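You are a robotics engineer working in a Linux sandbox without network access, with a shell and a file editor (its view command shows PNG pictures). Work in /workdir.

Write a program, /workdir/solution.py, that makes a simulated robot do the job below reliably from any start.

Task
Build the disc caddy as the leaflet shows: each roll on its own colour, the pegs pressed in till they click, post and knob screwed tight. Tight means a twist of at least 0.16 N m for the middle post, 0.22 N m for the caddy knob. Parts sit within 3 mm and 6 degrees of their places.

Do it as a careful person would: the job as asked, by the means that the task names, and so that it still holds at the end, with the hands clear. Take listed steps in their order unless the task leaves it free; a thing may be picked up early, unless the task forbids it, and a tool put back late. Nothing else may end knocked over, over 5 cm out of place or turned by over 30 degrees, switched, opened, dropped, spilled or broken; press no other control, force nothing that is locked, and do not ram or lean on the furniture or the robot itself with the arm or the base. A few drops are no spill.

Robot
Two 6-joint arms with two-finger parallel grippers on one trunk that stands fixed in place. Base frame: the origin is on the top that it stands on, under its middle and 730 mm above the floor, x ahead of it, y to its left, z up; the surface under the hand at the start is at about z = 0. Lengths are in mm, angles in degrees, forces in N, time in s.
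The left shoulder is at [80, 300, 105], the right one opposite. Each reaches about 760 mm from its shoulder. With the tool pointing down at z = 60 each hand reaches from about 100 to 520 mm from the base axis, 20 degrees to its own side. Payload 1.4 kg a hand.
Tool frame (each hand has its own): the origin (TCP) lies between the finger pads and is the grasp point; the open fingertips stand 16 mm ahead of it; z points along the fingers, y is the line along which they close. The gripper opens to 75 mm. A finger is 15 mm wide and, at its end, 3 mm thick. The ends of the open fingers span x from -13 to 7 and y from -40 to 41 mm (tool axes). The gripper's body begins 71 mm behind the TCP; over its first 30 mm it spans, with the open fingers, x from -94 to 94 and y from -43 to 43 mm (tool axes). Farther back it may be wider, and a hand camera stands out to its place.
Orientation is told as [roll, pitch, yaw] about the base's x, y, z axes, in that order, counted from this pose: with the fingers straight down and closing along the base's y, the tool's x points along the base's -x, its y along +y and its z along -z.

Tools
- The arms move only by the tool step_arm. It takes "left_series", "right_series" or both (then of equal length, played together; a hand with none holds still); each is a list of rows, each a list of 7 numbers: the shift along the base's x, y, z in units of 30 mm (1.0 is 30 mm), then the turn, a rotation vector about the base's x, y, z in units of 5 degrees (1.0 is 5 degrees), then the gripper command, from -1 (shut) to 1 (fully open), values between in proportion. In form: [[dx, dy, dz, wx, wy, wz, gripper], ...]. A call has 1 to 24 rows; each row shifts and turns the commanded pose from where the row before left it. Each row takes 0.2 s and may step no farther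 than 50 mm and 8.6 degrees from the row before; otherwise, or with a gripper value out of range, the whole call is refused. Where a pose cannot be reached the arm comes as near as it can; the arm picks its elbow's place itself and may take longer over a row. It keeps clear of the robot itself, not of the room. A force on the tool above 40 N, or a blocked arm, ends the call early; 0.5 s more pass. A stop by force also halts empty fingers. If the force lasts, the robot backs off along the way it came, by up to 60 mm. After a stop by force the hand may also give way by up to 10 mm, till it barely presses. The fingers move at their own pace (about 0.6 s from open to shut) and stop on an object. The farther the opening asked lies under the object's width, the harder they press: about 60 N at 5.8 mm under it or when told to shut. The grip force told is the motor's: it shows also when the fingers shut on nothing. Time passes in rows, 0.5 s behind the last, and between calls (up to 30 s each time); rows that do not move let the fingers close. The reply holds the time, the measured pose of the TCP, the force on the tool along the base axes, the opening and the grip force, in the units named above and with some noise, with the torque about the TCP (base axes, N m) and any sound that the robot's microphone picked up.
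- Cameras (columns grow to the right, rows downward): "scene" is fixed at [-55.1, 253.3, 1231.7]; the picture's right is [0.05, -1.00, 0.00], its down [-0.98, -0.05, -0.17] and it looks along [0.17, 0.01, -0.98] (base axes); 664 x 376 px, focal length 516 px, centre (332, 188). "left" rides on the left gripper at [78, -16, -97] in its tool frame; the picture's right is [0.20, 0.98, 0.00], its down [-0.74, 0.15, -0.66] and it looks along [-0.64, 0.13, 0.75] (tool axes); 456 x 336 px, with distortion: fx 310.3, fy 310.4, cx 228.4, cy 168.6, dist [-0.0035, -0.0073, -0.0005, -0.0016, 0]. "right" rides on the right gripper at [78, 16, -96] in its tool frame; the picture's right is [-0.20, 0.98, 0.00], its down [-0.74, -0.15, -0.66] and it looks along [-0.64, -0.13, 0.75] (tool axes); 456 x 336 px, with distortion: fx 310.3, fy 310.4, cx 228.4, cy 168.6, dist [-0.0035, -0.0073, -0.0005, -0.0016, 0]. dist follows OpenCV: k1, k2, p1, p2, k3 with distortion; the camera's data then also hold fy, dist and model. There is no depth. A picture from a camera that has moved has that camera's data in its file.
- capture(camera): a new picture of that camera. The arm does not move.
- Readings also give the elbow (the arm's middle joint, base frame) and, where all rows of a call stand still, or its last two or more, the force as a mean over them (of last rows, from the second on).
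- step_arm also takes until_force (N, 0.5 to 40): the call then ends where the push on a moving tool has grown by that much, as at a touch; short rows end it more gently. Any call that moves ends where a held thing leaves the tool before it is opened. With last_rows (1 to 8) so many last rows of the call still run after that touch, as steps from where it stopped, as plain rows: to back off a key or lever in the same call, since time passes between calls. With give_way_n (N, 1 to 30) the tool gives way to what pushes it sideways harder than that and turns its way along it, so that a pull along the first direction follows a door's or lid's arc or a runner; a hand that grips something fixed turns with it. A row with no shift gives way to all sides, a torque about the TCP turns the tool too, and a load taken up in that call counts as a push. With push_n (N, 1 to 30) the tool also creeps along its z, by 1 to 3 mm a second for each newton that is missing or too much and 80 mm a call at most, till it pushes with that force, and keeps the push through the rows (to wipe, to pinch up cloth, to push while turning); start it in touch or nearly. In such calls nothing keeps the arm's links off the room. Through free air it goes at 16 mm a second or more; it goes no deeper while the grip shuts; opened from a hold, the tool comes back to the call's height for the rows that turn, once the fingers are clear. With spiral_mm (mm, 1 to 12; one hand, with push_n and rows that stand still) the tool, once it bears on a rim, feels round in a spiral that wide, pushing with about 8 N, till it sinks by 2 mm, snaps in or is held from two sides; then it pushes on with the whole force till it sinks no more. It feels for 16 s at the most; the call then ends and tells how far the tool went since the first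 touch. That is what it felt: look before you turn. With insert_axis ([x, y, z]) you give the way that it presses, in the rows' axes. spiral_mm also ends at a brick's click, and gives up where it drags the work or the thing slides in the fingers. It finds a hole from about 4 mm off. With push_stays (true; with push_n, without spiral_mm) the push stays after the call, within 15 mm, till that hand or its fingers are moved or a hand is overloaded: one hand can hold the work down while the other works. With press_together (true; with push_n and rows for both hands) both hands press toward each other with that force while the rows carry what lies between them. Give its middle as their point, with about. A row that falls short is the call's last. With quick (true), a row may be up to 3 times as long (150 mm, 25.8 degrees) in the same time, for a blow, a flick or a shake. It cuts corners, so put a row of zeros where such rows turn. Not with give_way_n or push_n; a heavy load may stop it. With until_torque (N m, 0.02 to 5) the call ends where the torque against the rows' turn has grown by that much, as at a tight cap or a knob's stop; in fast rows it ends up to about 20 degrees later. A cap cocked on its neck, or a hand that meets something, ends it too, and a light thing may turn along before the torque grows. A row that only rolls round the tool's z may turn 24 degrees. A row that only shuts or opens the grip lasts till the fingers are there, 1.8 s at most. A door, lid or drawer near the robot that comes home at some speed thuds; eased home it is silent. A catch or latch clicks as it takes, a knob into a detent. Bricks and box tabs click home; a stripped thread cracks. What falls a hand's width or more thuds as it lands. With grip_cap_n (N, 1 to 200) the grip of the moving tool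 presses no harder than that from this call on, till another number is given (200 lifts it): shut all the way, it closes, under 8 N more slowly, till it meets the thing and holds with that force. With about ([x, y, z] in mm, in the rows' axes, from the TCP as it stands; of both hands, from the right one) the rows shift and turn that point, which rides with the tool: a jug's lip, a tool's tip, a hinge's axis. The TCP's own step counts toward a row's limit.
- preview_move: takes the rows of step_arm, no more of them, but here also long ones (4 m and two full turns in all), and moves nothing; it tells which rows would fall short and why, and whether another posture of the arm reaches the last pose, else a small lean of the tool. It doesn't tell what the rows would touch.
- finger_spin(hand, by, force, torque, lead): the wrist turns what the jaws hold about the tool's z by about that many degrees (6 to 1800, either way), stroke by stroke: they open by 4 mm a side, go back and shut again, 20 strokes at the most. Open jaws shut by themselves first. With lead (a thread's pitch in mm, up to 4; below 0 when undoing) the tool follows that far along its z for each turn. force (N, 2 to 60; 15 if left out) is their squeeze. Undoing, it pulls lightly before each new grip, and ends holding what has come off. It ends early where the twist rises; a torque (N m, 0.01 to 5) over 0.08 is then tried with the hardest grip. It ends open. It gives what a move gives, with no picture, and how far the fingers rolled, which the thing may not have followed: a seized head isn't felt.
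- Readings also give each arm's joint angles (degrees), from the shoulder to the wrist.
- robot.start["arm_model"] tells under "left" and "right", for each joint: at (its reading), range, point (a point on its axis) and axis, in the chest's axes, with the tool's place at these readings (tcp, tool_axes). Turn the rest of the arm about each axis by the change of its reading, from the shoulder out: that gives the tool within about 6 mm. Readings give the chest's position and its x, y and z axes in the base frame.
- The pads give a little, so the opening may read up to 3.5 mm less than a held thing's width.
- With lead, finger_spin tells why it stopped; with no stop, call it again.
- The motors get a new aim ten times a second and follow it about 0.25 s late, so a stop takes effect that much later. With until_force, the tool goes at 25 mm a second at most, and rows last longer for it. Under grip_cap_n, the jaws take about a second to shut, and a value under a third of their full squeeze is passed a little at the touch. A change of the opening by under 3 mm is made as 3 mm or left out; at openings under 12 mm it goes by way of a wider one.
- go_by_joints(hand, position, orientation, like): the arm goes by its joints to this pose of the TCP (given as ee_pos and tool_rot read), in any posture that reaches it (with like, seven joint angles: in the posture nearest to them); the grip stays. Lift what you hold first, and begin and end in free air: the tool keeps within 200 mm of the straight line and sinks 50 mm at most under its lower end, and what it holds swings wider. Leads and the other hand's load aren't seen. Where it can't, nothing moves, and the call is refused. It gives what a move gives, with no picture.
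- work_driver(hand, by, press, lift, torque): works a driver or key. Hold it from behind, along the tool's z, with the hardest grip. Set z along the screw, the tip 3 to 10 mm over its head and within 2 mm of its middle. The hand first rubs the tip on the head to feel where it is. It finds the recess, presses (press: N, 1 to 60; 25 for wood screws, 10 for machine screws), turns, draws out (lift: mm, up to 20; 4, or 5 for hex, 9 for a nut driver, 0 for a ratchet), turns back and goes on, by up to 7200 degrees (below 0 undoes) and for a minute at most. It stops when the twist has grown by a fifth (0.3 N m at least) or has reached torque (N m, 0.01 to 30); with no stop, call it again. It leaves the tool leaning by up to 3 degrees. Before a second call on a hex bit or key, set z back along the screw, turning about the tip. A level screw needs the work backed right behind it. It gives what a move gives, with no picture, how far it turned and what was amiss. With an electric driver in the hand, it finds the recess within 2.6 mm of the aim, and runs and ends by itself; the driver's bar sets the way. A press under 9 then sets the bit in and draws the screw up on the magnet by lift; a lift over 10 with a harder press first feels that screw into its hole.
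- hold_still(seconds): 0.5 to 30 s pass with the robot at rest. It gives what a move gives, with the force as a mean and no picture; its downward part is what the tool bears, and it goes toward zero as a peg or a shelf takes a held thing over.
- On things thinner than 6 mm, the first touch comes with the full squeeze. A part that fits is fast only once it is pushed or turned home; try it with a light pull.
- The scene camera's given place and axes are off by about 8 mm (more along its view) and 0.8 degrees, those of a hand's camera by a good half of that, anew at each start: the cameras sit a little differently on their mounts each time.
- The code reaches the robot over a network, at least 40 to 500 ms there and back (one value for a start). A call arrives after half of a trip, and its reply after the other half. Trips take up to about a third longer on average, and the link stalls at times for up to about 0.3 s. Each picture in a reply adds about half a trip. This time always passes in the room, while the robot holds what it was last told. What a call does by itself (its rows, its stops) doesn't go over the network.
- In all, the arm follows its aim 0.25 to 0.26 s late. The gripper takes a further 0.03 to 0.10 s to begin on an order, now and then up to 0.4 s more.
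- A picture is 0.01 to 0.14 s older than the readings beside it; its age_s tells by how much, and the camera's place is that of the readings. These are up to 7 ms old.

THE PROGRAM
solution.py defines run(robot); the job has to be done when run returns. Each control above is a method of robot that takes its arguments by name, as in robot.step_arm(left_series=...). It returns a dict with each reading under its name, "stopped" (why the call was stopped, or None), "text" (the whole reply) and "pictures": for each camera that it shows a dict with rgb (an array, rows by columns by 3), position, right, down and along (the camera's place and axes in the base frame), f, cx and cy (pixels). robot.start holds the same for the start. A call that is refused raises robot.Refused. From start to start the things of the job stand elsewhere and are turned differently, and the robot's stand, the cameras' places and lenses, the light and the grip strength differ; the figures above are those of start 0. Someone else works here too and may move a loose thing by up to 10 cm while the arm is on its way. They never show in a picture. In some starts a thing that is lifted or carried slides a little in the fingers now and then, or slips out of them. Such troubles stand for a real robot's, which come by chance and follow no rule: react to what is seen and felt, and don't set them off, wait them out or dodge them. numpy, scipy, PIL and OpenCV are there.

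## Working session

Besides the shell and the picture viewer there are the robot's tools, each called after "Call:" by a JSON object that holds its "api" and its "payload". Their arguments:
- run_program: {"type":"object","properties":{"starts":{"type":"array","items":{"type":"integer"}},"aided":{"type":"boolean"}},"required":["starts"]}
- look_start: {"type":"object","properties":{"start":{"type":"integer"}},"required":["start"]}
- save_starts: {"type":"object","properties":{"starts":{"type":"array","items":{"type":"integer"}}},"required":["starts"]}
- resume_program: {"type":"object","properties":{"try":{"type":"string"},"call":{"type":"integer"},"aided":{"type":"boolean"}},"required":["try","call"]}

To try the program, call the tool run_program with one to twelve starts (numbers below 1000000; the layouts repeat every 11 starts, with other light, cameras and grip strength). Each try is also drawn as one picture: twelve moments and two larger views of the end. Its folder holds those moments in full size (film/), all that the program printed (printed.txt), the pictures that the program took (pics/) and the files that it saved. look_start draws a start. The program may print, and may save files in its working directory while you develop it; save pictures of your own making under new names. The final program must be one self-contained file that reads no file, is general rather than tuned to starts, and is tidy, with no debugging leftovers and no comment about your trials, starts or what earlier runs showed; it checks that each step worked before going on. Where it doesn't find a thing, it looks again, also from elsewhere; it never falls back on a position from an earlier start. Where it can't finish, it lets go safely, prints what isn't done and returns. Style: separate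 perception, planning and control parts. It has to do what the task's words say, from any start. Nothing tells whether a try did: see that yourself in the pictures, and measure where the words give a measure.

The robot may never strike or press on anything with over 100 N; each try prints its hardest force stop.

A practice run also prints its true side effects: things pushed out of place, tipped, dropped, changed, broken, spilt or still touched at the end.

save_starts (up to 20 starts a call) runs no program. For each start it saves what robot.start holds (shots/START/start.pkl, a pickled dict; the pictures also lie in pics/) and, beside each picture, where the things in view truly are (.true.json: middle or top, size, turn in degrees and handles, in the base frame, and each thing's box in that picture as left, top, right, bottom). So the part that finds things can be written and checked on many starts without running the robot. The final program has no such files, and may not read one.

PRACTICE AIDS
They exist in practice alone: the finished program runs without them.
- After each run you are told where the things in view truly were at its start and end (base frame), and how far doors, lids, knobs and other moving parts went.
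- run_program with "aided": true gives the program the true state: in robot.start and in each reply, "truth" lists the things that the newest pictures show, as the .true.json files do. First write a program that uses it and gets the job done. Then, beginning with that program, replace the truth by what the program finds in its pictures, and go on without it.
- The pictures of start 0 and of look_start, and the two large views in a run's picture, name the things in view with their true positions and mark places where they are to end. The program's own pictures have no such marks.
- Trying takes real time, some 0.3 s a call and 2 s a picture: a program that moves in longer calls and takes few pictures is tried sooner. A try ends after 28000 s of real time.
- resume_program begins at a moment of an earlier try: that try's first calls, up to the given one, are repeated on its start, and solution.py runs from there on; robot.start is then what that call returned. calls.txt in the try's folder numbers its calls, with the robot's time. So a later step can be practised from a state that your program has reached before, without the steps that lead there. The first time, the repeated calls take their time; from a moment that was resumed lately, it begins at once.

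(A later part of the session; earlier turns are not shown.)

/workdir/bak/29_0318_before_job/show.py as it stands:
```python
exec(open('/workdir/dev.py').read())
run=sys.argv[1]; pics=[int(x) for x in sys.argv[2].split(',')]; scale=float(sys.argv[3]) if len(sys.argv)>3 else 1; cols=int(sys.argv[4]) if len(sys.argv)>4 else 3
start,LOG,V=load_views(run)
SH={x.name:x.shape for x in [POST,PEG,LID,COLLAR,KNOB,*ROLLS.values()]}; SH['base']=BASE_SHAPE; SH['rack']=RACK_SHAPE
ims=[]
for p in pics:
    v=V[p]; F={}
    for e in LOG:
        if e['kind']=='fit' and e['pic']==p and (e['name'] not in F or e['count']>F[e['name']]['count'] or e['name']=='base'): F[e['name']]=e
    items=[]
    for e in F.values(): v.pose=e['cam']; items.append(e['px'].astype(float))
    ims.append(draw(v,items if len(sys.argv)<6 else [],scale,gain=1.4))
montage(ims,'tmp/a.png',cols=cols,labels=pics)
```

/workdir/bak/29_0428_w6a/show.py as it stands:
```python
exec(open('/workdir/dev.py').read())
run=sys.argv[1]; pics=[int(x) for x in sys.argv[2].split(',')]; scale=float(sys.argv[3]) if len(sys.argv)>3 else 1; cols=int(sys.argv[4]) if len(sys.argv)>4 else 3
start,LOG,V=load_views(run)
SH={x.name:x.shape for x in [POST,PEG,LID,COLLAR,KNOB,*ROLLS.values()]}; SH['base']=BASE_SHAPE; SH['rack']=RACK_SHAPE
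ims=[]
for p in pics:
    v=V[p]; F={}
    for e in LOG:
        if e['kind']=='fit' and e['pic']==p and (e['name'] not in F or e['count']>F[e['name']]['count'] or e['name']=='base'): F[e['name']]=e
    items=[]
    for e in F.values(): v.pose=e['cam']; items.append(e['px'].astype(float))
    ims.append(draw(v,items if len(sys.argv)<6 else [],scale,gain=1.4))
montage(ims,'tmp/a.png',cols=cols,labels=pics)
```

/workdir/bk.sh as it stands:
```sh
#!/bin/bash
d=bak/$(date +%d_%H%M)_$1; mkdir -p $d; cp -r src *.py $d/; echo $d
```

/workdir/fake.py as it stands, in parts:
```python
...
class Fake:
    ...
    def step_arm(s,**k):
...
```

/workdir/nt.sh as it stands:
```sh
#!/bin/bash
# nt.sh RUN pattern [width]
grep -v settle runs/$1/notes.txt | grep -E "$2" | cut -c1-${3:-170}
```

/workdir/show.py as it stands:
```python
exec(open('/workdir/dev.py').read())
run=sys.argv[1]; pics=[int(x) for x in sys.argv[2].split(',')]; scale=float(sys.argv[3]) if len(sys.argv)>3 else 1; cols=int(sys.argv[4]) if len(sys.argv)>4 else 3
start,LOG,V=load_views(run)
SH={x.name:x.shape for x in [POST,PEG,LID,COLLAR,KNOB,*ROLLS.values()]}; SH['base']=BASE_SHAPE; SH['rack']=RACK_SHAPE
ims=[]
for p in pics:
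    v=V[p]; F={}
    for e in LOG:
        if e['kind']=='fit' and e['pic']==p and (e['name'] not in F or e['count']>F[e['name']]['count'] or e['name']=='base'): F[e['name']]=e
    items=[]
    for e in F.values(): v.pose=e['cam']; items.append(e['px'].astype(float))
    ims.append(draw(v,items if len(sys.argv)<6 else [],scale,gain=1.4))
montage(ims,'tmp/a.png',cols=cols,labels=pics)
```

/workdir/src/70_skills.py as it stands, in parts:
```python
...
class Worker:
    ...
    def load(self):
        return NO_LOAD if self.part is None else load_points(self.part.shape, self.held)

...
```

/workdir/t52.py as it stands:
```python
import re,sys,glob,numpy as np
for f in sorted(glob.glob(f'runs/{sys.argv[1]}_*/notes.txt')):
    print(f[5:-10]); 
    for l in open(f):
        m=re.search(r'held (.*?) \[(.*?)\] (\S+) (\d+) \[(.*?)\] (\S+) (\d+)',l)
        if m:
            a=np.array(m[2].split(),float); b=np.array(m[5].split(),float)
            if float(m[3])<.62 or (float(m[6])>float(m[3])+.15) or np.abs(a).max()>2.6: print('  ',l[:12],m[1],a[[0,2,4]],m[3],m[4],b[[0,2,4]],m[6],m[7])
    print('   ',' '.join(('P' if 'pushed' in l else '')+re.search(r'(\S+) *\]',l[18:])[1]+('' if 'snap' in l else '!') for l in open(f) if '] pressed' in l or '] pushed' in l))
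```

```bash
cd /workdir && cat src/20_vision.py devlog.py dev.py
```

```text
# ======================================================================================
# Perception: pictures, and fitting the outlines of known shapes to them
# ======================================================================================

FAINT_EDGE = 4.0
EDGE_BIAS = 0.25


def sample(image, pixels):
    """Bilinear look-up of an image at an array of (column, row) pairs."""
    flat = np.asarray(pixels, np.float32).reshape(-1, 2)
    count = len(flat)
    grid = np.pad(flat, ((0, -count % 512 + 512 * (count == 0)), (0, 0))).reshape(-1, 512, 2)
    values = cv2.remap(image, grid, None, cv2.INTER_LINEAR, borderMode=cv2.BORDER_REPLICATE)
    return values.reshape(-1, *image.shape[2:])[:count].reshape(np.shape(pixels)[:-1] + image.shape[2:])


def told_camera_pose(picture):
    u, _, vt = np.linalg.svd(np.array([picture["right"], picture["down"], picture["along"]]).T)
    return pose_of(picture["position"], u @ vt)


class View:
    """A picture with its camera's lens and pose, and a mask of the pixels that the hand hides."""

    def __init__(self, picture, pose=None):
        self.rgb = np.asarray(picture["rgb"], np.float32)
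        self.pose = told_camera_pose(picture) if pose is None else pose
        self.focal = np.array([picture["f"], picture.get("fy", picture["f"])], float)
        self.centre = np.array([picture["cx"], picture["cy"]], float)
        self.distortion = np.asarray(picture.get("dist", np.zeros(5)), float)
        self.hidden = np.zeros(self.rgb.shape[:2], np.uint8)
        self.angles, self.cast = None, np.zeros(3)

    @property
    def eye(self):
        return self.pose[:3, 3]

    def seen_from(self, pose):
        """The same picture, with another pose of its camera and nothing masked."""
        view = copy.copy(self)
        view.pose, view.hidden = pose, np.zeros_like(self.hidden)
        return view

    def tone_image(self):
        logs = np.log(cv2.GaussianBlur(self.rgb, (0, 0), 0.8) + 6)
        return logs @ np.array([[1 / 3, 1, 0.5], [1 / 3, -1, 0.5], [1 / 3, 0, -1]], np.float32)

    def tones(self, pixels):
        """Log brightness, red over green, and yellow over blue, without the camera's cast."""
        return sample(self.tone_image, pixels) - self.cast

    def hide(self, solids):
        """Mask convex sets of points, such as the pieces of the hand."""
        for points in solids:
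            pixels = self.project(points[self.local(points)[:, 2] > 5])
            if len(pixels) >= 3:
                cv2.fillConvexPoly(self.hidden, cv2.convexHull(np.round(pixels).astype(np.int32)), 1)
        self.hidden = cv2.dilate(self.hidden, np.ones((7, 7), np.uint8))

    def local(self, points):
        return (points - self.eye) @ self.pose[:3, :3]

    def project(self, points):
        local = self.local(points)
        depth = np.maximum(local[..., 2], 1.0)
        x, y = np.clip(local[..., 0] / depth, -20, 20), np.clip(local[..., 1] / depth, -20, 20)
        k1, k2, p1, p2, k3 = self.distortion
        r2 = np.minimum(x * x + y * y, 1.5)
        k = 1 + r2 * (k1 + r2 * (k2 + r2 * k3))
        bent = np.stack([x * k + 2 * p1 * x * y + p2 * (r2 + 2 * x * x),
                         y * k + 2 * p2 * x * y + p1 * (r2 + 2 * y * y)], -1)
        return bent * self.focal + self.centre

    def shows(self, pixels, border=3):
        """Which pixels lie in the picture and are not hidden by the hand."""
        rows, columns = self.hidden.shape
        u, v = pixels[..., 0], pixels[..., 1]
        inside = (u >= border) & (u < columns - border) & (v >= border) & (v < rows - border)
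        free = self.hidden[np.clip(v, 0, rows - 1).astype(int), np.clip(u, 0, columns - 1).astype(int)] == 0
        return inside & free

    def pixel_rates(self, points, normals):
        """By how many pixels each point moves along its normal for a millimetre along each axis."""
        local = self.local(points)
        scaled = normals * self.focal / local[:, 2:]
        along = -(scaled * local[:, :2]).sum(1) / local[:, 2]
        return np.c_[scaled, along] @ self.pose[:3, :3].T


def outline(view, shape, pose, others=(), spacing=3.0):
    """The visible points of a shape's outlines: place, pixel, outward normal, expected contrast."""
    found = []
    for index, piece in enumerate(shape.pieces):
        world = carry(pose, piece.points)
        ahead = view.local(world)[:, 2] > 8
        if ahead.sum() < 3:
            continue
        own, pixels = piece.points[ahead], view.project(world[ahead])
        ring = cv2.convexHull(pixels.astype(np.float32), returnPoints=False).ravel()
        ring = np.r_[ring, ring[0]]
        edges = np.diff(pixels[ring], axis=0)
        run = np.r_[0, np.cumsum(np.linalg.norm(edges, axis=1) + 1e-9)]
        count = int(np.clip(run[-1] / spacing, 8, 400))
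        stops = (np.arange(count) + 0.5) * run[-1] / count
        k = np.searchsorted(run, stops) - 1
        share = ((stops - run[k]) / (run[k + 1] - run[k]))[:, None]
        points = own[ring[k]] * (1 - share) + own[ring[k + 1]] * share
        keep = (points[:, 2] >= piece.span[0]) & (points[:, 2] <= piece.span[1])
        normals = unit(edges[k][:, ::-1] * [1, -1])
        found.append(np.c_[points, normals, np.tile(piece.contrast, (count, 1)), np.full(count, index)][keep])
    table = np.vstack(found) if found else np.zeros((0, 9))
    points = carry(pose, table[:, :3])
    pixels = view.project(points)
    keep = view.shows(pixels)
    keep[keep] = ~shape.blocks(pose, points[keep], view.eye, -0.4)
    for other in others:
        keep[keep] = ~other.shape.blocks(other.pose, points[keep], view.eye, 1.5)
    return Outline(points[keep], pixels[keep], table[keep, 3:5], table[keep, 5:8], table[keep, 8].astype(int))


@dataclass
class Outline:
    points: np.ndarray
    pixels: np.ndarray
    normals: np.ndarray
    contrast: np.ndarray
    piece: np.ndarray


def edge_strength(steps, contrast):
    """The size of colour steps along the expected contrast, or in any colour where none is expected."""
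    contrast = contrast.reshape(len(contrast), *[1] * (steps.ndim - 2), 3)
    return np.where(contrast.any(-1), (steps * contrast).sum(-1), np.linalg.norm(steps, axis=-1))


def nearest_edges(view, line, reach):
    """For each outline point, the distance in pixels to the picture's edge, and that edge's strength."""
    offsets = np.arange(-reach - 1.5, reach + 1.51, 0.5)
    across = line.pixels[:, None] + line.normals[:, None] * offsets[:, None]
    along = (line.normals[:, ::-1] * [1, -1])[:, None]
    profile = sum(sample(view.rgb, across + k * along) for k in (-1.5, -0.5, 0.5, 1.5)) / 4
    steps = (profile[:, 4:] - profile[:, :-4] + profile[:, 3:-1] - profile[:, 1:-3]) / 2
    strength, offsets = edge_strength(steps, line.contrast), offsets[2:-2]
    before, middle, after = strength[:, :-2], strength[:, 1:-1], strength[:, 2:]
    peaks = np.where((middle >= before) & (middle >= after) & (middle > 0), middle, 0)
    best = np.argmax(peaks * np.exp(-0.7 * (offsets[1:-1] / reach) ** 2), axis=1)
    pick = np.arange(len(best)), best
    bend = np.minimum(before[pick] - 2 * middle[pick] + after[pick], -1e-6)
    return offsets[1:-1][best] + 0.25 * (before[pick] - after[pick]) / bend, peaks[pick]


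@dataclass
class Fit:
    """A fitted pose, and the share and the number of outline points that agree with the picture."""
    pose: np.ndarray
    support: float
    count: int


def fit_pose(view, shape, pose, spread, others=(), reaches=(6, 4, 3, 2, 2), frame=None, start=None):
    """Fit a shape's pose to the picture's edges.

    spread is the doubt about pose, along and about the axes of frame (or the vertical through its origin)."""
    frame = pose_of(pose[:3, 3]) if frame is None else frame
    basis = np.kron(np.eye(2), frame[:3, :3].T)
    basis[:3, 3:] = frame[:3, :3].T @ np.radians(np.cross(np.eye(3), frame[:3, 3] - pose[:3, 3])).T
    prior = np.diag(np.r_[np.zeros(6), EDGE_BIAS ** -2])
    prior[:6, :6] = basis.T @ np.diag(np.asarray(spread, float) ** -2.0) @ basis
    fit = Fit(pose if start is None else start, 0.0, 0)
    for reach in reaches:
        line = outline(view, shape, fit.pose, others)
        if len(line.points) < 8:
            return Fit(pose, 0.0, 0)
        gap, strength = nearest_edges(view, line, reach)
        rates = view.pixel_rates(line.points, line.normals)
        rates = np.c_[rates, np.radians(np.cross(line.points - fit.pose[:3, 3], rates)), np.ones(len(gap))]
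        trust = np.clip((strength - FAINT_EDGE / 2) / (3 * FAINT_EDGE), 0, 1)
        drift, step = np.r_[difference(fit.pose, pose), 0], np.zeros(7)
        for tolerance in (reach / 2, reach / 3, reach / 4, reach / 4):
            weight = trust / (1 + ((gap - rates @ step) / tolerance) ** 2)
            step = np.linalg.solve(rates.T @ (rates * weight[:, None]) + prior, rates.T @ (weight * gap) - prior @ drift)
        agrees = (abs(gap - rates @ step) < 1.0) & (strength > FAINT_EDGE)
        fit = Fit(nudged(fit.pose, step[:6]), float(agrees.mean()), int(agrees.sum()))
    return fit


@dataclass
class Piece:
    """A convex set of points whose outline shows as an edge, between the heights of span."""
    points: np.ndarray
    contrast: tuple = (0.0, 0.0, 0.0)
    span: tuple = (-np.inf, np.inf)


def turned_piece(profile, centre=(0, 0), **keywords):
    """A body of revolution from (radius, height) pairs."""
    count = int(12 * math.sqrt(max(radius for radius, _ in profile)))
    angles = np.arange(count) * 2 * np.pi / count
    rings = [np.c_[centre[0] + r * np.cos(angles), centre[1] + r * np.sin(angles), np.full(count, z)]
             for r, z in profile]
    return Piece(np.vstack(rings), **keywords)


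@dataclass
class Shape:
    """Outline pieces, and cylinders (x, y, radius, bottom, top) for the solid: opaque ones and open or clear ones."""
    pieces: list
    cylinders: list = field(default_factory=list)
    see_through: list = field(default_factory=list)

    @property
    def bulk(self):
        return np.array(self.cylinders + self.see_through, float)

    def joined(self, members):
        """This shape with others that are fixed to it, given as (shape, place of its foot)."""
        pieces, cylinders = list(self.pieces), list(self.cylinders)
        for shape, place in members:
            x, y, z = place
            pieces += [Piece(piece.points + place, piece.contrast, np.add(piece.span, z)) for piece in shape.pieces]
            cylinders += [np.add(cylinder, (x, y, 0, z, z)) for cylinder in shape.cylinders]
        return Shape(pieces, cylinders, self.see_through)

    def blocks(self, pose, points, eye, grow):
        """Which points this shape hides from the eye."""
        back = inverse(pose)
        start = carry(back, points)
        ray = carry(back, eye) - start
        rise = np.where(abs(ray[:, 2]) < 1e-6, 1e-6, ray[:, 2])
        flat = np.maximum((ray[:, :2] ** 2).sum(1), 1e-9)
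        hidden = np.zeros(len(points), bool)
        for x, y, radius, bottom, top in self.cylinders:
            ends = (np.array([[bottom + 0.3], [top + min(grow, 0.5)]]) - start[:, 2]) / rise
            first, last = np.maximum(ends.min(0), 0), np.minimum(ends.max(0), 1)
            offset = start[:, :2] - [x, y]
            nearest = np.clip(-(offset * ray[:, :2]).sum(1) / flat, first, last)
            distance = np.linalg.norm(offset + nearest[:, None] * ray[:, :2], axis=1)
            hidden |= (last > first) & (distance < radius + grow)
        return hidden




# ---- development log (not part of the final program)
import pickle as _pk, traceback as _tb, time as _time
LOG = []
NOTES = open('notes.txt', 'w')
def note(*a):
    with np.printoptions(precision=2, suppress=True, linewidth=200):
        print(f'[{_Proxy.calls + _Proxy.base} p{_Proxy.pics} t{_Proxy.t:.0f}]', *a, file=NOTES, flush=True)
class _Proxy:
    calls = 0; pics = 0; t = 0; base = 0
    def __init__(s, r): s._r = r
    def __getattr__(s, n):
        a = getattr(s._r, n)
        if not callable(a) or isinstance(a, type): return a
        def f(**k):
            _Proxy.calls += 1
            r = a(**k); _Proxy.t = r.get('time', _Proxy.t)
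            if n == 'capture': _Proxy.pics += 1
            LOG.append(dict(kind=n, n=_Proxy.calls, pic=_Proxy.pics, args=k, r={x: y for x, y in r.items() if x != 'pictures'},
                            meta={c: {x: y for x, y in p.items() if x != 'rgb'} for c, p in (r.get('pictures') or {}).items()}))
            ex = [l for l in r.get('text', '').split('\n') if l and not l.startswith(('left_', 'right_', 'chest', 'time', 'left joints', 'right joints', 'stops so far'))]
            if n != 'capture' and (ex or r.get('stopped')): note('  !', n, ex)
            return r
        return f
_look = Arm.look
def _logged_look(self):
    v = _look(self); v.index = _Proxy.pics
    LOG.append(dict(kind='view', pic=v.index, side=self.side, angles=v.angles, pose=v.pose.copy(), opening=self.opening, mount=self.model.mount, errors=self.model.errors))
    return v
Arm.look = _logged_look
_fit_pose = fit_pose
def fit_pose(view, shape, pose, *a, **k):
    f = _fit_pose(view, shape, pose, *a, **k)
    names = {id(x.shape): x.name for x in [POST, PEG, LID, COLLAR, KNOB, *ROLLS.values()]}; names[id(BASE_SHAPE)] = 'base'; names[id(RACK_SHAPE)] = 'rack'
    if hasattr(view, 'index'):
        name = names.get(id(shape), 'base' if shape.pieces[0] is BASE_SHAPE.pieces[0] else 'rack')
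        LOG.append(dict(kind='fit', pic=view.index, name=name, cam=view.pose.copy(), prior=pose.copy(), pose=f.pose.copy(), support=f.support, count=f.count,
                        px=outline(view, shape, f.pose, a[1] if len(a) > 1 else k.get('others', ()), 4).pixels.astype(np.float16)))
    return f
_run = run
def run(robot):
    t0 = _time.time()
    try: _run(_Proxy(robot))
    except Exception:
        note(_tb.format_exc()); print(_tb.format_exc()[-120:])
        import gc
        for o in gc.get_objects():
            if type(o) is Job: checkpoint(o, 'crash'); break
    finally:
        note('real', _time.time() - t0, 'cpu', _time.process_time())
        _pk.dump((robot.start, LOG), open('log.pkl', 'wb'))
def checkpoint(job, name, **extra):
    arms = [job.builder.arm, job.helper.arm]; robot = job.robot; readings = [a.reading for a in arms]; job.robot = None
    for a in arms: a.robot = None; a.reading = {k: v for k, v in a.reading.items() if k != 'pictures'}
    class P(_pk.Pickler):
        def persistent_id(s, o): return o.__name__ if isinstance(o, type) and globals().get(o.__name__) is o and o.__module__ == Job.__module__ else None
    with open(f'ck_{name}.pkl', 'wb') as f: P(f).dump((job, extra))
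    job.robot = robot
    for a, d in zip(arms, readings): a.robot = robot; a.reading = d
    note('CHECKPOINT', name, 'call', _Proxy.calls + _Proxy.base)
def restore(robot, run, name):
    class U(_pk.Unpickler):
        def persistent_load(s, n): return globals()[n]
    job, extra = U(open(f'/workdir/runs/{run}/ck_{name}.pkl', 'rb')).load()
    kinds = {k.name: k for k in [POST, PEG, LID, COLLAR, KNOB, *ROLLS.values()]}
    for p in job.world.parts: p.kind = kinds[p.kind.name]; p.shape = p.kind.shape
    job.world.base.shape = BASE_SHAPE; job.world.rack.shape = RACK_SHAPE; job.robot = robot
    for a in (job.builder.arm, job.helper.arm): a.robot = robot; a.reading = robot.start
    return job, extra
_Job = Job.__init__
def _job_init(s, robot):
    if not RESUME: _Job(s, robot)
Job.__init__ = _job_init
def resumed(robot, job):
    if not RESUME: return job
    _Proxy.base = RESUME[2]
    job = restore(robot, *RESUME[:2])[0]
    if job.world.base.pose is not None: Job.survey = lambda s: None
    return job
import glob, pickle, sys, json
for f in sorted(glob.glob('/workdir/src/*.py')): exec(compile(open(f).read(),f,'exec'))
from mont import montage, bgr
np.set_printoptions(precision=2,suppress=True,linewidth=170)
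def draw(view,items,scale=2,crop=None,gain=1):
    im=cv2.resize(np.clip(view.rgb[:,:,::-1]*gain,0,255).astype(np.uint8),None,fx=scale,fy=scale,interpolation=cv2.INTER_CUBIC)
    for k,it in enumerate(items):
        px=it if isinstance(it,np.ndarray) else outline(view,it[0],it[1],spacing=max(1.5,6/scale)).pixels
        for u in px: cv2.circle(im,tuple(np.round((u+.5)*scale-.5).astype(int)),0 if scale<3 else 1,[(0,0,255),(0,255,0),(255,255,0),(255,0,255)][k%4],-1)
    if crop is not None:
        c,w,h=crop; c=(np.array(c)*scale).astype(int); im=cv2.copyMakeBorder(im,h,h,w,w,0)[max(c[1]+h//2,0):,max(c[0]+w//2,0):][:h,:w]
    return im
def load_views(run):
    start,LOG=pickle.load(open(f'/workdir/runs/{run}/log.pkl','rb')); V={}; last=None
    files=sorted(f for f in glob.glob(f'/workdir/runs/{run}/pics/*.png') if not f.split('/')[-1].startswith('000'))
    files.sort(key=lambda f:int(f.split('/')[-1].split('_')[0])); files=files[len(files)-sum(e['kind']=='capture' for e in LOG):]
    for e in LOG:
        if e['kind']=='capture': last=e
        if e['kind']=='view':
            side=e['side']; m=dict(last['meta'][side]); m['rgb']=cv2.imread(files[last['pic']-1])[:,:,::-1]
            v=View(m,e['mount']); v.hide(c.reshape(8,3) for c in hand_sections(e['opening'],HAND_BOXES[:1])); v.angles=e['angles']; v.pose=e['pose']; v.e=e; v.n=last['n']; v.index=e['pic']; V[e['pic']]=v
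    return start,LOG,V
def note(*a): print(*a)
def load_ck(run,name,n=None):
    class U(pickle.Unpickler):
        def persistent_load(s,n): return globals()[n]
    job,extra=U(open(f'/workdir/runs/{run}/ck_{name}.pkl','rb')).load()
    kinds={k.name:k for k in [POST,PEG,LID,COLLAR,KNOB,*ROLLS.values()]}
    for p in job.world.parts: p.kind=kinds[p.kind.name]; p.shape=p.kind.shape
    job.world.base.shape=BASE_SHAPE; job.world.rack.shape=RACK_SHAPE
    return job if not extra else (job,extra)
```

```bash
cd /workdir && ./bk.sh w7a; ls runs | tail -15; ./nt.sh 031_start2 '.' 200 | sed -n 14,48p; cat t41.py
```

```text
bak/29_0522_w7a
028_start0
028_start2
029_start2
030_start0
030_start1
030_start3
030_start4
030_start5
030_start6
031_start10
031_start12
031_start2
031_start7
031_start8
031_start9
[56 p18 t86] ===== post
[56 p18 t86] grip post 8 42
[60 p19 t112] locate post [-1.84  2.06 -0.06] 0.95 138 0.65
[63 p20 t114] locate post [ 1.89 -2.38  0.21] 0.95 92 0.36
[65 p21 t119] locate post [-3.37  2.24 -0.87] 0.93 243 0.65
[65 p21 t119] grasp miss 1.7990121165322437 [-1.1  -1.08 -0.13]
[67 p21 t122] opening 26.9 58.5 held [ 9.7   0.22 86.26]
[68 p21 t123] first stroke 118.14661291053885 -91.85338708946115
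[68 p21 t123] bring post 1 twist 60
[69 p21 t124]   ! step_arm ['stopped in row 3 (left hand): the held thing left the tool; the commanded pose is now the measured one']
[69 p21 t124] TROUBLE stopped on the way: stopped in row 3 (left hand): the held thing left the tool; the commanded pose is now the measured one
[79 p24 t135] search post [(284.0, 80.0, 0.24), (277.0, -52.0, 0.18)]
[103 p34 t176] search post [(90.0, 520.0, 0.28), (250.0, 260.0, 0.25)]
[121 p42 t198] calibrated right 8 [ 0.11 -0.89 -0.17  1.44  1.69 -1.54  0.08  0.09  0.16  0.33  0.09  0.04] [318.38 351.4   -0.  ] [0.79 1.64 0.55 0.77 3.07 2.96 1.29 1.7 ]
[138 p50 t225] search post [(295.0, 245.0, 0.25), (222.0, -340.0, 0.25)]
[138 p50 t225] walls 848.0 -1975.0
[139 p50 t230] TROUBLE the post is not found
[140 p50 t231]   ! step_arm ['heard: thud']
[147 p53 t241] search post [(194.0, 415.0, 0.24), (176.0, 377.0, 0.21)]
[170 p63 t281] search post [(178.0, 372.0, 0.24), (180.0, 342.0, 0.21)]
[189 p71 t306] search post [(222.0, -350.0, 0.24), (298.0, 245.0, 0.21)]
[189 p71 t306] walls 848.0 -1975.0
[190 p71 t311] TROUBLE the post is not found
[197 p74 t321] search post [(196.0, 417.0, 0.25), (176.0, 375.0, 0.2)]
[220 p84 t360] search post [(180.0, 370.0, 0.24), (202.0, 312.0, 0.2)]
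[239 p92 t386] search post [(225.0, -345.0, 0.23), (295.0, 245.0, 0.23)]
[239 p92 t386] walls 848.0 -1975.0
[240 p92 t390] TROUBLE the post is not found
[248 p95 t402] search post [(196.0, 417.0, 0.21), (176.0, 375.0, 0.18)]
[271 p105 t441] search post [(180.0, 370.0, 0.24), (180.0, 340.0, 0.22)]
[289 p113 t466] search post [(222.0, -350.0, 0.24), (295.0, 245.0, 0.23)]
[289 p113 t466] walls 848.0 -1975.0
[290 p113 t470] TROUBLE the post is not found
[297 p116 t480] search post [(194.0, 415.0, 0.24), (176.0, 375.0, 0.19)]
[319 p126 t519] search post [(178.0, 372.0, 0.24), (185.0, 342.0, 0.21)]
import pickle,sys,numpy as np
run=sys.argv[1]; a,b=int(sys.argv[2]),int(sys.argv[3])
st,L=pickle.load(open(f'runs/{run}/log.pkl','rb'))
for e in L:
    if 'n' in e and a<=e['n']<=b and e['kind']!='capture':
        r=e['r']; s='left' if 'left_series' in e['args'] else 'right'; rows=np.array(e['args'].get(s+'_series',[[0]*7]))
        print(e['n'],r['time'],len(rows),(rows[:,:3].sum(0)*30).round(1),{k:v for k,v in e['args'].items() if 'series' not in k},r[s+'_ee_pos'],r[s+'_tool_rot'],r[s+'_ft_force'],r[s+'_opening'],r[s+'_finger_force'],r.get('heard'),(r['stopped'] or '')[:50])
```

```bash
cd /workdir && python t41.py 031_start2 64 76; python show.py 031_start2 21,22,23 1.2 3 raw; for r in 031_start7 031_start10; do ./nt.sh $r 'left the tool|TROUBLE|heard: thud' 200; done
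```

```text
64 119.0 7 [ -1.1  -0.8 -84.6] {'until_force': 22.0} [421.2, 31.6, 87.2] [0.0, -10.9, -38.3] [2.6, -3.2, 1.4] 44.1 0.0 None 
66 120.1 1 [0.1 0.1 2.2] {} [421.3, 31.6, 90.4] [-0.3, -12.4, -38.6] [2.8, -2.5, 1.4] 44.1 0.1 None 
67 121.6 1 [0. 0. 0.] {} [420.8, 32.1, 90.1] [-0.2, -12.4, -38.5] [0.5, -1.0, 0.3] 26.9 58.5 None 
68 122.8 3 [-0.6  0.5 14.2] {} [420.1, 32.5, 103.7] [-0.2, -12.6, -38.5] [-3.2, 2.0, -3.1] 26.9 59.0 None 
69 124.1 7 [ -2.1   1.6 153.1] {} [429.5, 25.4, 179.1] [-0.1, -20.7, -38.6] [1.8, -0.6, -1.0] 7.3 59.3 None stopped in row 3 (left hand): the held thing left 
70 125.0 1 [0. 0. 0.] {} [431.9, 24.0, 178.8] [0.0, -21.1, -38.6] [1.6, -2.8, 1.3] 7.3 59.1 None 
71 126.0 2 [ 0.  -0.   4.5] {} [429.1, 26.5, 176.4] [-0.1, -20.7, -38.5] [3.4, -3.4, 2.0] 7.3 58.8 None 
72 127.1 2 [ 2.6 -2.8  6.9] {} [432.1, 23.9, 184.5] [-0.1, -22.8, -38.6] [3.0, -2.9, 0.0] 7.1 58.8 None 
73 127.9 1 [0. 0. 0.] {} [432.1, 23.9, 184.5] [0.0, -22.8, -38.6] [2.1, -2.3, 0.0] 7.1 58.8 None 
74 130.7 9 [-233.6   35.7    1.6] {} [198.3, 59.3, 189.4] [0.0, -18.2, -61.9] [2.0, -1.8, 1.5] 7.1 59.0 None 
76 132.6 5 [59.6 44.7 -3.1] {} [255.5, 104.2, 187.3] [0.0, -18.1, -47.4] [-1.8, 0.4, -2.2] 7.1 58.6 None 
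[535 p114 t967]   ! step_arm ['stopped in row 5 (left hand): the held thing left the tool; the commanded pose is now the measured one']
[535 p114 t967] TROUBLE stopped on the way: stopped in row 5 (left hand): the held thing left the tool; the commanded pose is now the measured one
[260 p51 t494]   ! step_arm ['stopped in row 5 (left hand): the held thing left the tool; the commanded pose is now the measured one']
[260 p51 t494] TROUBLE stopped on the way: stopped in row 5 (left hand): the held thing left the tool; the commanded pose is now the measured one
```

View /workdir/tmp/a.png

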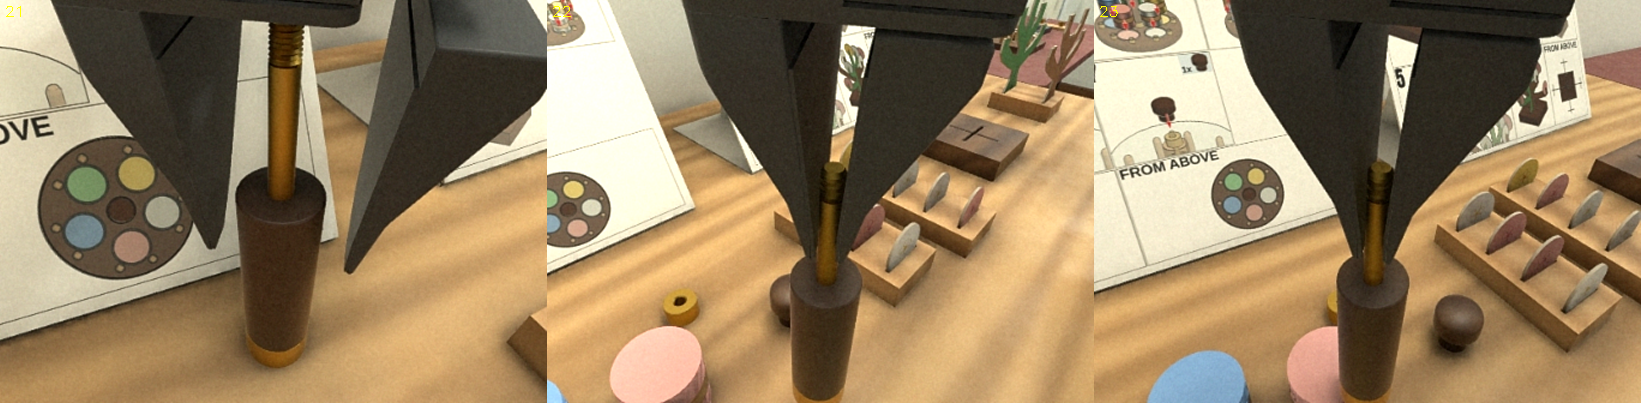

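```bash
cd /workdir && for r in runs/0[12]*_start* runs/03*_start*; do if [ -f $r/notes.txt ] && grep -q 'left the tool' $r/notes.txt; then echo $r; grep -E '=====|left the tool' $r/notes.txt | grep -B1 '! step_arm.*left the tool' | cut -c1-100; fi; done; python t41.py 031_start7 533 537; python t41.py 031_start10 258 262; ls runs | wc -l; ls runs | sed 's/.*_start//' | sort -n | uniq -c | tr '\n' ';'
```

```text
runs/028_start0
[284 p60 t550] ===== peg
[381 p88 t712]   ! step_arm ['heard: thud', 'stopped in row 23 (left hand): the held thing left the 
runs/028_start2
[173 p36 t326] ===== blue roll
[185 p39 t348]   ! step_arm ['heard: thud', 'stopped in row 7 (left hand): the held thing left the t
runs/031_start10
[246 p48 t469] ===== green roll
[260 p51 t494]   ! step_arm ['stopped in row 5 (left hand): the held thing left the tool; the comman
runs/031_start2
[56 p18 t86] ===== post
[69 p21 t124]   ! step_arm ['stopped in row 3 (left hand): the held thing left the tool; the command
runs/031_start7
[519 p110 t945] ===== lid
[535 p114 t967]   ! step_arm ['stopped in row 5 (left hand): the held thing left the tool; the comma
533 963.7 1 [0. 0. 0.] {} [401.6, 527.1, 28.1] [0.2, -22.2, 31.1] [0.9, 0.3, 0.1] 39.0 55.4 None 
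534 965.1 3 [ 1.6  1.1 17.9] {} [398.0, 524.4, 35.6] [0.1, -20.7, 31.1] [-2.8, -3.1, -5.0] 39.0 54.5 None 
535 967.4 7 [ -3.   -2.  171.7] {} [400.2, 525.0, 176.7] [0.1, -22.2, 31.0] [0.1, -0.2, 0.7] 0.0 42.4 None stopped in row 5 (left hand): the held thing left 
536 968.4 1 [0. 0. 0.] {} [400.3, 524.8, 176.7] [0.1, -22.2, 31.0] [-1.6, -0.6, -0.8] 0.0 42.3 None 
537 969.8 3 [-0.2 -0.1 25.6] {} [400.4, 525.3, 203.1] [0.1, -22.4, 31.0] [-3.5, -2.0, -3.0] 0.0 42.5 None 
258 489.2 1 [0. 0. 0.] {} [179.6, -3.2, 50.9] [-0.9, -9.9, -67.4] [-0.8, 0.4, 0.6] 48.9 16.8 None 
259 490.6 3 [ 0.1 -0.2 18.2] {} [179.9, -3.1, 65.0] [-0.9, -9.6, -67.4] [-1.3, 1.5, -3.5] 48.9 17.2 None 
260 493.8 7 [ -0.8   2.  170.3] {} [179.1, -4.1, 222.5] [-1.1, -15.0, -67.4] [-2.2, 7.2, -6.8] 21.6 0.0 None stopped in row 5 (left hand): the held thing left 
261 494.8 1 [0. 0. 0.] {} [180.3, -3.3, 222.5] [-1.1, -15.1, -67.2] [1.1, -4.7, 4.1] 3.4 0.0 None 
262 496.1 2 [ 0.4 -1.  -2.1] {} [181.2, -5.7, 218.5] [-1.2, -16.1, -67.2] [0.3, -2.8, 2.6] 0.0 0.1 None 
42
      2 0;     22 1;      3 2;      1 3;      1 4;      1 5;      2 6;      1 7;      5 8;      2 9;      1 10;      1 12;
```

```bash
cd /workdir && python t41.py 031_start9 421 429; python t41.py 031_start9 561 567; ./nt.sh 031_start9 '^\[(42[0-9]|56[0-9]) ' 200
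```

```text
421 747.2 1 [-1.7 -0.3 -1.4] {} [317.4, -19.6, 110.6] [-0.3, -10.5, -81.2] [1.9, -1.5, 0.5] 10.6 57.1 None 
422 748.2 1 [-1.  -0.5 -0.2] {} [316.6, -20.0, 110.4] [-0.4, -10.4, -80.8] [0.8, -0.9, -0.4] 10.6 56.9 None 
423 766.6 6 [0. 0. 0.] {'push_n': 30, 'spiral_mm': 5, 'insert_axis': [0, 0, -1]} [318.8, -19.6, 97.1] [-2.1, -10.7, -80.0] [-4.8, 5.2, 11.1] 10.8 57.3 None 
424 769.8 12 [0. 0. 0.] {'push_n': 30, 'insert_axis': [0, 0, -1]} [318.6, -22.5, 92.8] [-1.0, -12.9, -80.2] [-2.6, 3.2, 27.8] 10.6 56.5 snap 
425 771.4 1 [0. 0. 0.] {} [317.1, -22.2, 96.0] [-1.0, -13.1, -80.3] [-0.3, 0.3, 0.9] 20.7 0.1 None 
426 775.9 6 [ -1.2   1.5 109.2] {} [330.1, -28.5, 130.0] [2.4, -15.5, -81.5] [0.1, -1.0, -0.1] 20.7 0.1 None 
427 777.1 2 [ 0.9 -0.9  0.2] {} [208.1, -446.2, 272.4] [0.8, -30.1, -49.7] [-0.2, -0.5, 2.7] 36.0 0.0 None 
428 778.9 5 [-0.2  0.5 73. ] {} [332.8, -28.6, 202.0] [5.2, -19.3, -82.4] [-0.6, 1.2, -2.7] 20.7 0.0 None 
429 781.6 2 [ 0.8 -1.   2. ] {} [333.5, -28.1, 211.6] [5.8, -20.2, -82.5] [2.5, -4.0, 4.6] 20.7 0.1 None 
561 1033.3 1 [-0.3  0.3 -1.5] {} [254.7, 132.7, 107.1] [0.0, -1.1, -39.4] [2.1, -2.1, -0.3] 10.6 57.1 None 
562 1051.1 6 [0. 0. 0.] {'push_n': 30, 'spiral_mm': 5, 'insert_axis': [0, 0, -1]} [251.7, 132.8, 97.0] [1.0, -3.3, -39.8] [1.5, -1.7, 11.0] 10.6 57.1 None 
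563 1054.3 12 [0. 0. 0.] {'push_n': 30, 'insert_axis': [0, 0, -1]} [250.9, 133.5, 88.8] [0.8, -4.7, -39.8] [-1.1, -1.6, 29.2] 10.6 56.7 snap 
564 1055.5 1 [0. 0. 0.] {} [252.0, 132.7, 84.9] [0.6, -4.7, -39.9] [-0.3, 0.5, 25.4] 20.4 0.0 None 
565 1058.9 6 [ -1.    0.9 116.7] {} [249.6, 133.9, 164.8] [0.4, -4.8, -39.8] [2.6, -1.2, 0.9] 20.7 0.1 None 
566 1060.5 4 [-0.3  0.2 34.2] {} [248.1, 134.7, 199.2] [0.1, -7.3, -39.8] [0.3, 1.0, -1.3] 20.7 0.1 None 
567 1061.7 2 [ 0.3  0.2 -1.7] {} [248.7, 134.5, 200.6] [0.0, -10.7, -39.6] [0.7, -0.7, 1.9] 20.7 0.1 None 
[422 p91 t748] aligned 2.8 [-0.25 -0.09 12.91]
[423 p91 t767]   ! step_arm ['the left tool went since the first touch: [2.5, 0.0, -3.9]']
[423 p91 t767] pressed [ 0.15 -0.26 -0.34] None
[424 p91 t770]   ! step_arm ['heard: snap']
[424 p91 t770] pushed [-1.71 -5.51 -4.64] snap [-2.6  3.2 27.8]
[425 p91 t771] CHECKPOINT 9 call 425
[425 p91 t771] grip peg 8 35
[425 p91 t771] ===== peg
[425 p91 t771] grip peg 8 35
[426 p91 t776] TROUBLE stopped on the way: out of reach
[428 p91 t779] grip peg 8 35
[560 p121 t1032] held peg [ 0.79 -0.09 -0.6   0.03  0.34 -0.  ] 0.86 36 [-0.51  0.08 -1.35 -0.07 -1.11 -0.  ] 0.97 39
[560 p121 t1032] base [-0.68  0.34 -1.17  0.1   0.07  0.13] 0.72 854
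[561 p121 t1033] aligned 0.4 [-0.2   0.22 12.58]
[562 p121 t1051]   ! step_arm ['the left tool went since the first touch: [-2.8, 0.0, -4.5]']
[562 p121 t1051] pressed [-0.82 -0.3   2.45] None
[563 p121 t1054]   ! step_arm ['heard: snap']
[563 p121 t1054] pushed [-0.87 -0.99 -5.73] snap [-1.1 -1.6 29.2]
[564 p121 t1056] CHECKPOINT 15 call 564
[564 p121 t1056] ===== peg
[564 p121 t1056] grip peg 0 38
[565 p121 t1059] TROUBLE stopped on the way: out of reach
[567 p121 t1062] grip peg 0 38
```

```bash
cd /workdir && ./nt.sh 031_start8 '.' 170 | awk '/===== post/{f=1} f' | grep -E 'aligned|down|TROUBLE|bring|held post' | head -32
```

```text
[65 p21 t122] bring post 1 twist 60
[69 p22 t130] held post [ 0.24 -0.31 -0.31  0.16  0.31 -0.01] 0.96 216 [ 0.5  -0.33 -0.3   0.27  1.18 -0.02] 0.97 219
[71 p23 t132] held post [ 0.04  0.11  0.04 -0.03  0.22  0.  ] 0.97 217 [ 0.24  0.07  0.06  0.06  0.92 -0.  ] 0.95 214
[75 p23 t136] aligned 0.5 [ 0.03 -0.08 16.16]
[76 p23 t137] down 9 [-0.34 -0.28 12.56] [ 0.  -1.5  3.6]
[77 p23 t139] down 1 [ 0.43 -0.14 11.91] [-0.8 -1.2 10.6]
[77 p23 t139] TROUBLE the post does not find its thread
[81 p23 t144] bring post 1 twist 56
[84 p24 t147] held post [ 0.14 -0.13 -0.07  0.1   0.19 -0.  ] 0.95 214 [ 0.29 -0.15 -0.08  0.16  0.69 -0.01] 0.93 211
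[86 p25 t149] held post [ 0.01  0.07  0.05 -0.01  0.2   0.  ] 0.93 210 [ 0.19  0.04  0.03  0.07  0.82 -0.  ] 0.93 210
[89 p25 t152] aligned 0.8 [ 0.21 -0.23 16.65]
[90 p25 t154] down 9 [ 0.39 -0.84 12.88] [ 0.2 -1.5  3.7]
[91 p25 t155] down 1 [ 1.05 -0.68 11.96] [-3.7 -0.6 12.2]
[91 p25 t155] TROUBLE the post does not find its thread
[95 p25 t160] bring post 1 twist 60
[98 p26 t163] held post [ 0.15 -0.13 -0.1   0.09  0.15 -0.  ] 0.96 216 [ 0.26 -0.14 -0.12  0.13  0.49 -0.01] 0.96 217
[100 p27 t165] held post [ 0.01  0.07  0.03 -0.02  0.15  0.  ] 0.92 208 [ 0.14  0.04  0.03  0.05  0.64 -0.  ] 0.92 207
[101 p27 t167] aligned 1.0 [-0.23 -0.52 16.05]
[102 p27 t168] down 9 [-1.24 -0.52  7.45] [-0.5  1.1 -1.4]
[103 p27 t170] down 1 [ 0.92 -0.12  4.56] [ 1.3 -2.1  5.2]
[188 p36 t350] bring blue roll 39 twist 100
[195 p38 t363] aligned 1.0 [ 0.16  0.04 15.38]
[196 p38 t364] down 7 [0.33 0.04 6.08] [-0.6 -0.1 -0.2]
[197 p38 t366] down 2 [-0.98  0.66  0.97] [0.6 1.5 3. ]
[198 p38 t367] down -2.5 [0.11 0.66 0.82] [ 1.  -1.4  4.9]
[213 p42 t388] bring pink roll 40 twist -90
[227 p44 t405] aligned 0.7 [ 0.34  0.52 15.74]
[228 p44 t407] down 7 [-0.72  1.68  6.35] [ 0.2  0.  -0.7]
[229 p44 t408] down 2 [0.13 1.12 0.17] [0.  0.8 0.5]
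[230 p44 t409] down -2.5 [0.32 0.91 0.06] [ 1.9 -0.7  4.5]
[245 p48 t429] bring yellow roll 41 twist -35
[254 p50 t440] aligned 0.8 [ 0.28 -0.45 16.81]
```

```bash
cd /workdir && cat > t53.py <<'E'
import pickle,sys,numpy as np
run=sys.argv[1]; st,L=pickle.load(open(f'runs/{run}/log.pkl','rb'))
np.set_printoptions(precision=1,suppress=True,linewidth=200)
for e in L:
    if 'n' in e and e['n'] in map(int,sys.argv[2:]):
        print(e['n'], [l for l in e['r']['text'].split('\n') if not l.startswith(('right','chest'))])
        rows=np.array(e['args'].get('left_series',[[0]*7])); print(rows*[30,30,30,5,5,5,1] if abs(rows[:,:6]).sum()>0 else '')
E
python t53.py 031_start9 425 426 565; grep -l pushed runs/03*/notes.txt; grep -h -A4 pushed runs/030*/notes.txt runs/031_start{7,8,10,12}/notes.txt| cut -c1-150
```

```text
425 ['time: 771.4', 'left_ee_pos: [317.1, -22.2, 96.0]', 'left_tool_rot: [-1.0, -13.1, -80.3]', 'left_ft_force: [-0.3, 0.3, 0.9]', 'left_mean force: [0.88, -0.95, 1.13]', 'left_wrist_torque: [0.04, 0.09, -0.03]', 'left_opening: 20.7', 'left_finger_force: 0.1', 'left_joint angles: [51.4, 29.9, 0.0, 72.2, 66.7, 82.9, -28.3]', 'left_elbow: [154.9, 181.0, 334.0]', "left joints allow a turn about the tool's z of: [90.0, -150.0]"]

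426 ['time: 775.9', 'left_ee_pos: [330.1, -28.5, 130.0]', 'left_tool_rot: [2.4, -15.5, -81.5]', 'left_ft_force: [0.1, -1.0, -0.1]', 'left_wrist_torque: [-0.04, 0.05, 0.01]', 'left_opening: 20.7', 'left_finger_force: 0.1', 'left_joint angles: [51.3, 30.1, 0.0, 64.6, 70.7, 84.4, -29.2]', 'left_elbow: [155.0, 181.0, 333.1]', "left joints allow a turn about the tool's z of: [90.0, -150.0]"]
[[ 0.1 -0.1 15.3  0.1  0.1 -0.  -0.5]
 [-0.2  0.2 30.6  0.1  0.1  0.  -0.5]
 [-0.1  0.1 29.  -1.1 -0.9 -0.  -0.5]
 [-0.8  1.  22.  -2.8 -2.2 -0.  -0.5]
 [-0.2  0.2 12.3 -1.2 -1.  -0.  -0.5]
 [ 0.   0.   0.   0.   0.   0.  -0.5]]
565 ['time: 1058.9', 'left_ee_pos: [249.6, 133.9, 164.8]', 'left_tool_rot: [0.4, -4.8, -39.8]', 'left_ft_force: [2.6, -1.2, 0.9]', 'left_wrist_torque: [-0.01, -0.04, -0.05]', 'left_opening: 20.7', 'left_finger_force: 0.1', 'left_joint angles: [41.3, 1.4, 0.0, 93.4, 80.4, 90.5, 1.4]', 'left_elbow: [80.1, 282.1, 369.1]', "left joints allow a turn about the tool's z of: [120.0, -120.0]"]
[[ 0.2 -0.1 16.4 -0.  -0.   0.  -0.5]
 [-0.4  0.4 32.7  0.   0.   0.  -0.5]
 [-0.1  0.1 32.7  0.3  0.3 -0.  -0.5]
 [-0.1  0.1 24.9 -0.6 -0.7  0.  -0.5]
 [-0.6  0.5 10.  -1.7 -2.   0.  -0.5]
 [ 0.   0.   0.   0.   0.   0.  -0.5]]
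runs/031_start8/notes.txt
runs/031_start9/notes.txt
[495 p103 t842] pushed [-0.64  0.71 -3.98] snap [ 0.3  0.6 28.1]
[496 p103 t843] CHECKPOINT 14 call 496
[496 p103 t843] grip peg 0 38
[496 p103 t843] ===== peg
[496 p103 t843] grip peg 0 38
```

```bash
cd /workdir && python t41.py 031_start8 493 499; python t41.py 031_start9 395 405 | cut -c1-200; python t52.py 031 2>&1 | tail -30 | cut -c1-220
```

```text
494 839.1 6 [0. 0. 0.] {'push_n': 30, 'spiral_mm': 5, 'insert_axis': [0, 0, -1]} [287.4, 63.4, 96.9] [-0.9, -1.9, -56.5] [2.0, -1.7, 10.9] 10.5 49.9 None 
495 842.2 12 [0. 0. 0.] {'push_n': 30, 'insert_axis': [0, 0, -1]} [285.5, 65.7, 90.5] [-0.7, -3.6, -56.6] [0.3, 0.6, 28.1] 10.5 49.5 snap 
496 843.2 1 [0. 0. 0.] {} [283.5, 64.5, 48.6] [-1.9, -0.1, -56.7] [0.7, -2.7, 7.7] 19.9 0.1 None 
497 847.1 7 [ -0.9   1.  152.6] {} [283.4, 61.5, 186.8] [-0.9, -10.5, -56.9] [0.2, 1.1, -0.5] 19.9 0.1 None 
498 850.4 13 [-119.4  336.1   19.1] {} [163.9, 395.7, 211.4] [18.3, -13.7, -16.2] [1.3, -0.3, 1.5] 19.9 0.2 None 
499 851.4 1 [0. 0. 0.] {'grip_cap_n': 200} [163.5, 396.2, 211.3] [18.2, -13.7, -16.0] [0.9, -1.3, -0.1] 27.7 0.0 None 
395 701.2 1 [-0.7  0.3  1.8] {} [344.2, 16.8, 107.3] [1.1, -1.5, -154.2] [1.2, -2.6, 0.8] 10.6 56.3 None 
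396 702.2 1 [0.3 0.  0.7] {} [343.8, 17.3, 108.7] [0.9, -1.6, -154.0] [-1.7, 2.0, -2.1] 10.6 56.8 None 
397 703.2 1 [ 1.1 -0.9 -0.2] {} [344.7, 17.2, 108.7] [1.2, -1.5, -154.0] [-2.3, 3.2, -2.6] 10.6 56.7 None 
398 708.4 6 [0. 0. 0.] {'push_n': 30, 'spiral_mm': 5, 'insert_axis': [0, 0, -1]} [344.1, 19.1, 96.8] [3.1, -0.7, -153.9] [-1.7, 2.1, 1.0] 10.6 56.8 snap stopped in row 6 (left hand): it sank and bears
399 709.4 1 [0. 0. 0.] {} [344.1, 18.8, 95.6] [3.3, -0.9, -153.9] [0.5, -0.6, 0.9] 20.4 0.1 None 
400 713.7 6 [ -0.8   1.4 112.7] {} [343.2, 19.6, 205.0] [11.5, 1.8, -153.8] [1.7, -1.3, 0.4] 20.4 0.0 None 
401 717.9 17 [-225.3  422.6    2.9] {} [119.6, 443.1, 210.7] [26.6, 15.8, -51.9] [1.5, -1.2, 2.1] 20.4 0.0 None 
402 719.1 1 [0. 0. 0.] {'grip_cap_n': 200} [119.5, 443.1, 210.7] [26.6, 15.7, -51.8] [0.2, -0.1, 1.7] 27.4 0.0 None 
404 720.8 2 [0.6 0.4 3.8] {} [118.9, 443.8, 212.5] [26.6, 15.8, -51.4] [0.6, -2.1, -1.7] 27.4 0.1 None 
405 723.4 9 [  64.6 -102.8   -7.6] {} [182.3, 341.5, 204.2] [12.2, -21.6, -24.1] [-0.3, 1.2, -1.4] 27.4 0.1 None 
031_start10
    -0.46 -2.12 -0.48 -0.16 -0.79 -0.35 0.4 -1.51 0.13 -1.43
031_start12
   [193 p40 t39 blue roll [-1.25  4.54 -1.98] 0.94 288 [-1.45  4.62 -2.26] 0.93 286
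    -0.76 -0.39 10.23! -0.54 -0.82 -0.81 -0.99 -0.22 0.55 0.9 0.25
031_start2
    
031_start7
   [199 p39 t39 pink roll [-0.91 -2.83 -0.53] 0.86 243 [-0.95 -2.87 -0.67] 0.88 248
   [278 p57 t51 white roll [1.92 4.93 0.95] 0.89 267 [1.73 5.15 0.77] 0.9 269
    -0.79 1.11 -0.01 -0.54 -1.57 -1.83 -1.85 -0.98 -1.3 -1.49
031_start8
    -2.05 -0.39 -1.24 -2.37 -1.36 -1.58 -0.73 2.33! P-3.98 -2.05 -1.03
031_start9
    -0.57 1.24 -0.34! P-4.64 -0.35 -1.14 -0.31 -1.38 0.19 2.45! P-5.73 -1.37
```

```bash
cd /workdir && cat > solution.py <<'E'
def run(robot):
    def s(n,g,row=(0,0,0),**k):
        r=robot.step_arm(left_series=[[*row,0,0,0,g]]*n,**k)
        print(r['time'],k,r['left_ee_pos'],r['left_tool_rot'],r['left_ft_force'],r.get('heard'),r['stopped'])
    s(12,-1,push_n=30,insert_axis=[0,0,-1])
    s(12,-1,push_n=1,insert_axis=[0,0,-1])
    s(3,-1)
    s(1,-0.47)
    s(5,-0.47,(0,0,0.4))
E
```

```text
(no output)
```

Call:
{"api": "resume_program", "payload": {"try": "031_start8", "call": 494}}

```text
start 8: the program ran to its end; ended at 849 s after 5 calls; force stops 0; side effects: none; picture: runs/032_start8/film.png
truly, at the start (base frame, mm): caddy base middle [283.0, 153.0, 18.0], turned -83.0 degrees; disc roll middle [295.0, -97.0, 24.0], turned 89.0 degrees; disc roll middle [106.0, 83.0, 24.0], turned 96.0 degrees; disc roll middle [264.0, -15.0, 24.0], turned 115.0 degrees; disc roll middle [159.0, -103.0, 24.0], turned 69.0 degrees; disc roll middle [368.0, -12.0, 24.0], turned 88.0 degrees; caddy lid middle [419.0, 441.0, 13.0], turned 86.0 degrees; brass collar middle [385.0, -79.0, 8.0], turned 109.0 degrees; guide peg middle [146.0, 507.0, 48.0], turned 112.0 degrees; guide peg middle [161.0, 470.0, 48.0], turned 112.0 degrees; guide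 peg middle [207.0, 359.0, 48.0], turned 112.0 degrees; guide peg middle [190.0, 525.0, 48.0], turned 112.0 degrees; guide peg middle [205.0, 488.0, 48.0], turned 112.0 degrees; guide peg middle [251.0, 377.0, 48.0], turned 112.0 degrees; middle post middle [316.0, -195.0, 72.0], turned 84.0 degrees; caddy knob middle [261.0, -208.0, 19.0], turned 105.0 degrees
truly, at the end (base frame, mm): caddy base middle [283.0, 153.0, 18.0], turned -82.0 degrees; disc roll middle [224.0, 145.0, 46.0], turned 16.0 degrees; disc roll middle [272.0, 97.0, 46.0], turned 108.0 degrees; disc roll middle [334.0, 126.0, 46.0], turned 105.0 degrees; disc roll middle [324.0, 194.0, 46.0], turned 148.0 degrees; disc roll middle [257.0, 206.0, 46.0], turned -152.0 degrees; caddy lid middle [419.0, 441.0, 13.0], turned 86.0 degrees; brass collar middle [385.0, -79.0, 8.0], turned 109.0 degrees; guide peg middle [224.0, 220.0, 64.0], turned 53.0 degrees; guide peg middle [201.0, 119.0, 64.0], turned 0.0 degrees; guide peg middle [289.0, 66.0, 65.0], turned -10.0 degrees; guide peg middle [207.0, 359.0, 48.0], turned 113.0 degrees; guide peg middle [360.0, 194.0, 65.0], turned 113.0 degrees; guide peg middle [267.0, 241.0, 65.0], turned 43.0 degrees; guide peg middle [195.0, 167.0, 65.0], turned 5.0 degrees; guide peg middle [243.0, 75.0, 65.0], turned 2.0 degrees
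842.2 {'push_n': 30, 'insert_axis': [0, 0, -1]} [285.6, 65.7, 90.3] [-0.7, -3.6, -56.6] [0.7, -1.4, 28.9] snap None
845.2 {'push_n': 1, 'insert_axis': [0, 0, -1]} [287.6, 63.1, 93.5] [-1.0, -2.4, -56.7] [-2.2, 3.2, 5.7] None None
846.5 {} [287.5, 63.0, 93.5] [-1.0, -2.4, -56.7] [-2.1, 3.3, 6.2] None None
847.5 {} [284.4, 61.3, 80.4] [-2.3, -0.9, -56.7] [-0.5, 0.1, 0.4] None None
849.1 {} [284.2, 61.4, 136.9] [-2.6, -0.7, -56.7] [-3.2, 1.8, -2.1] None None
```

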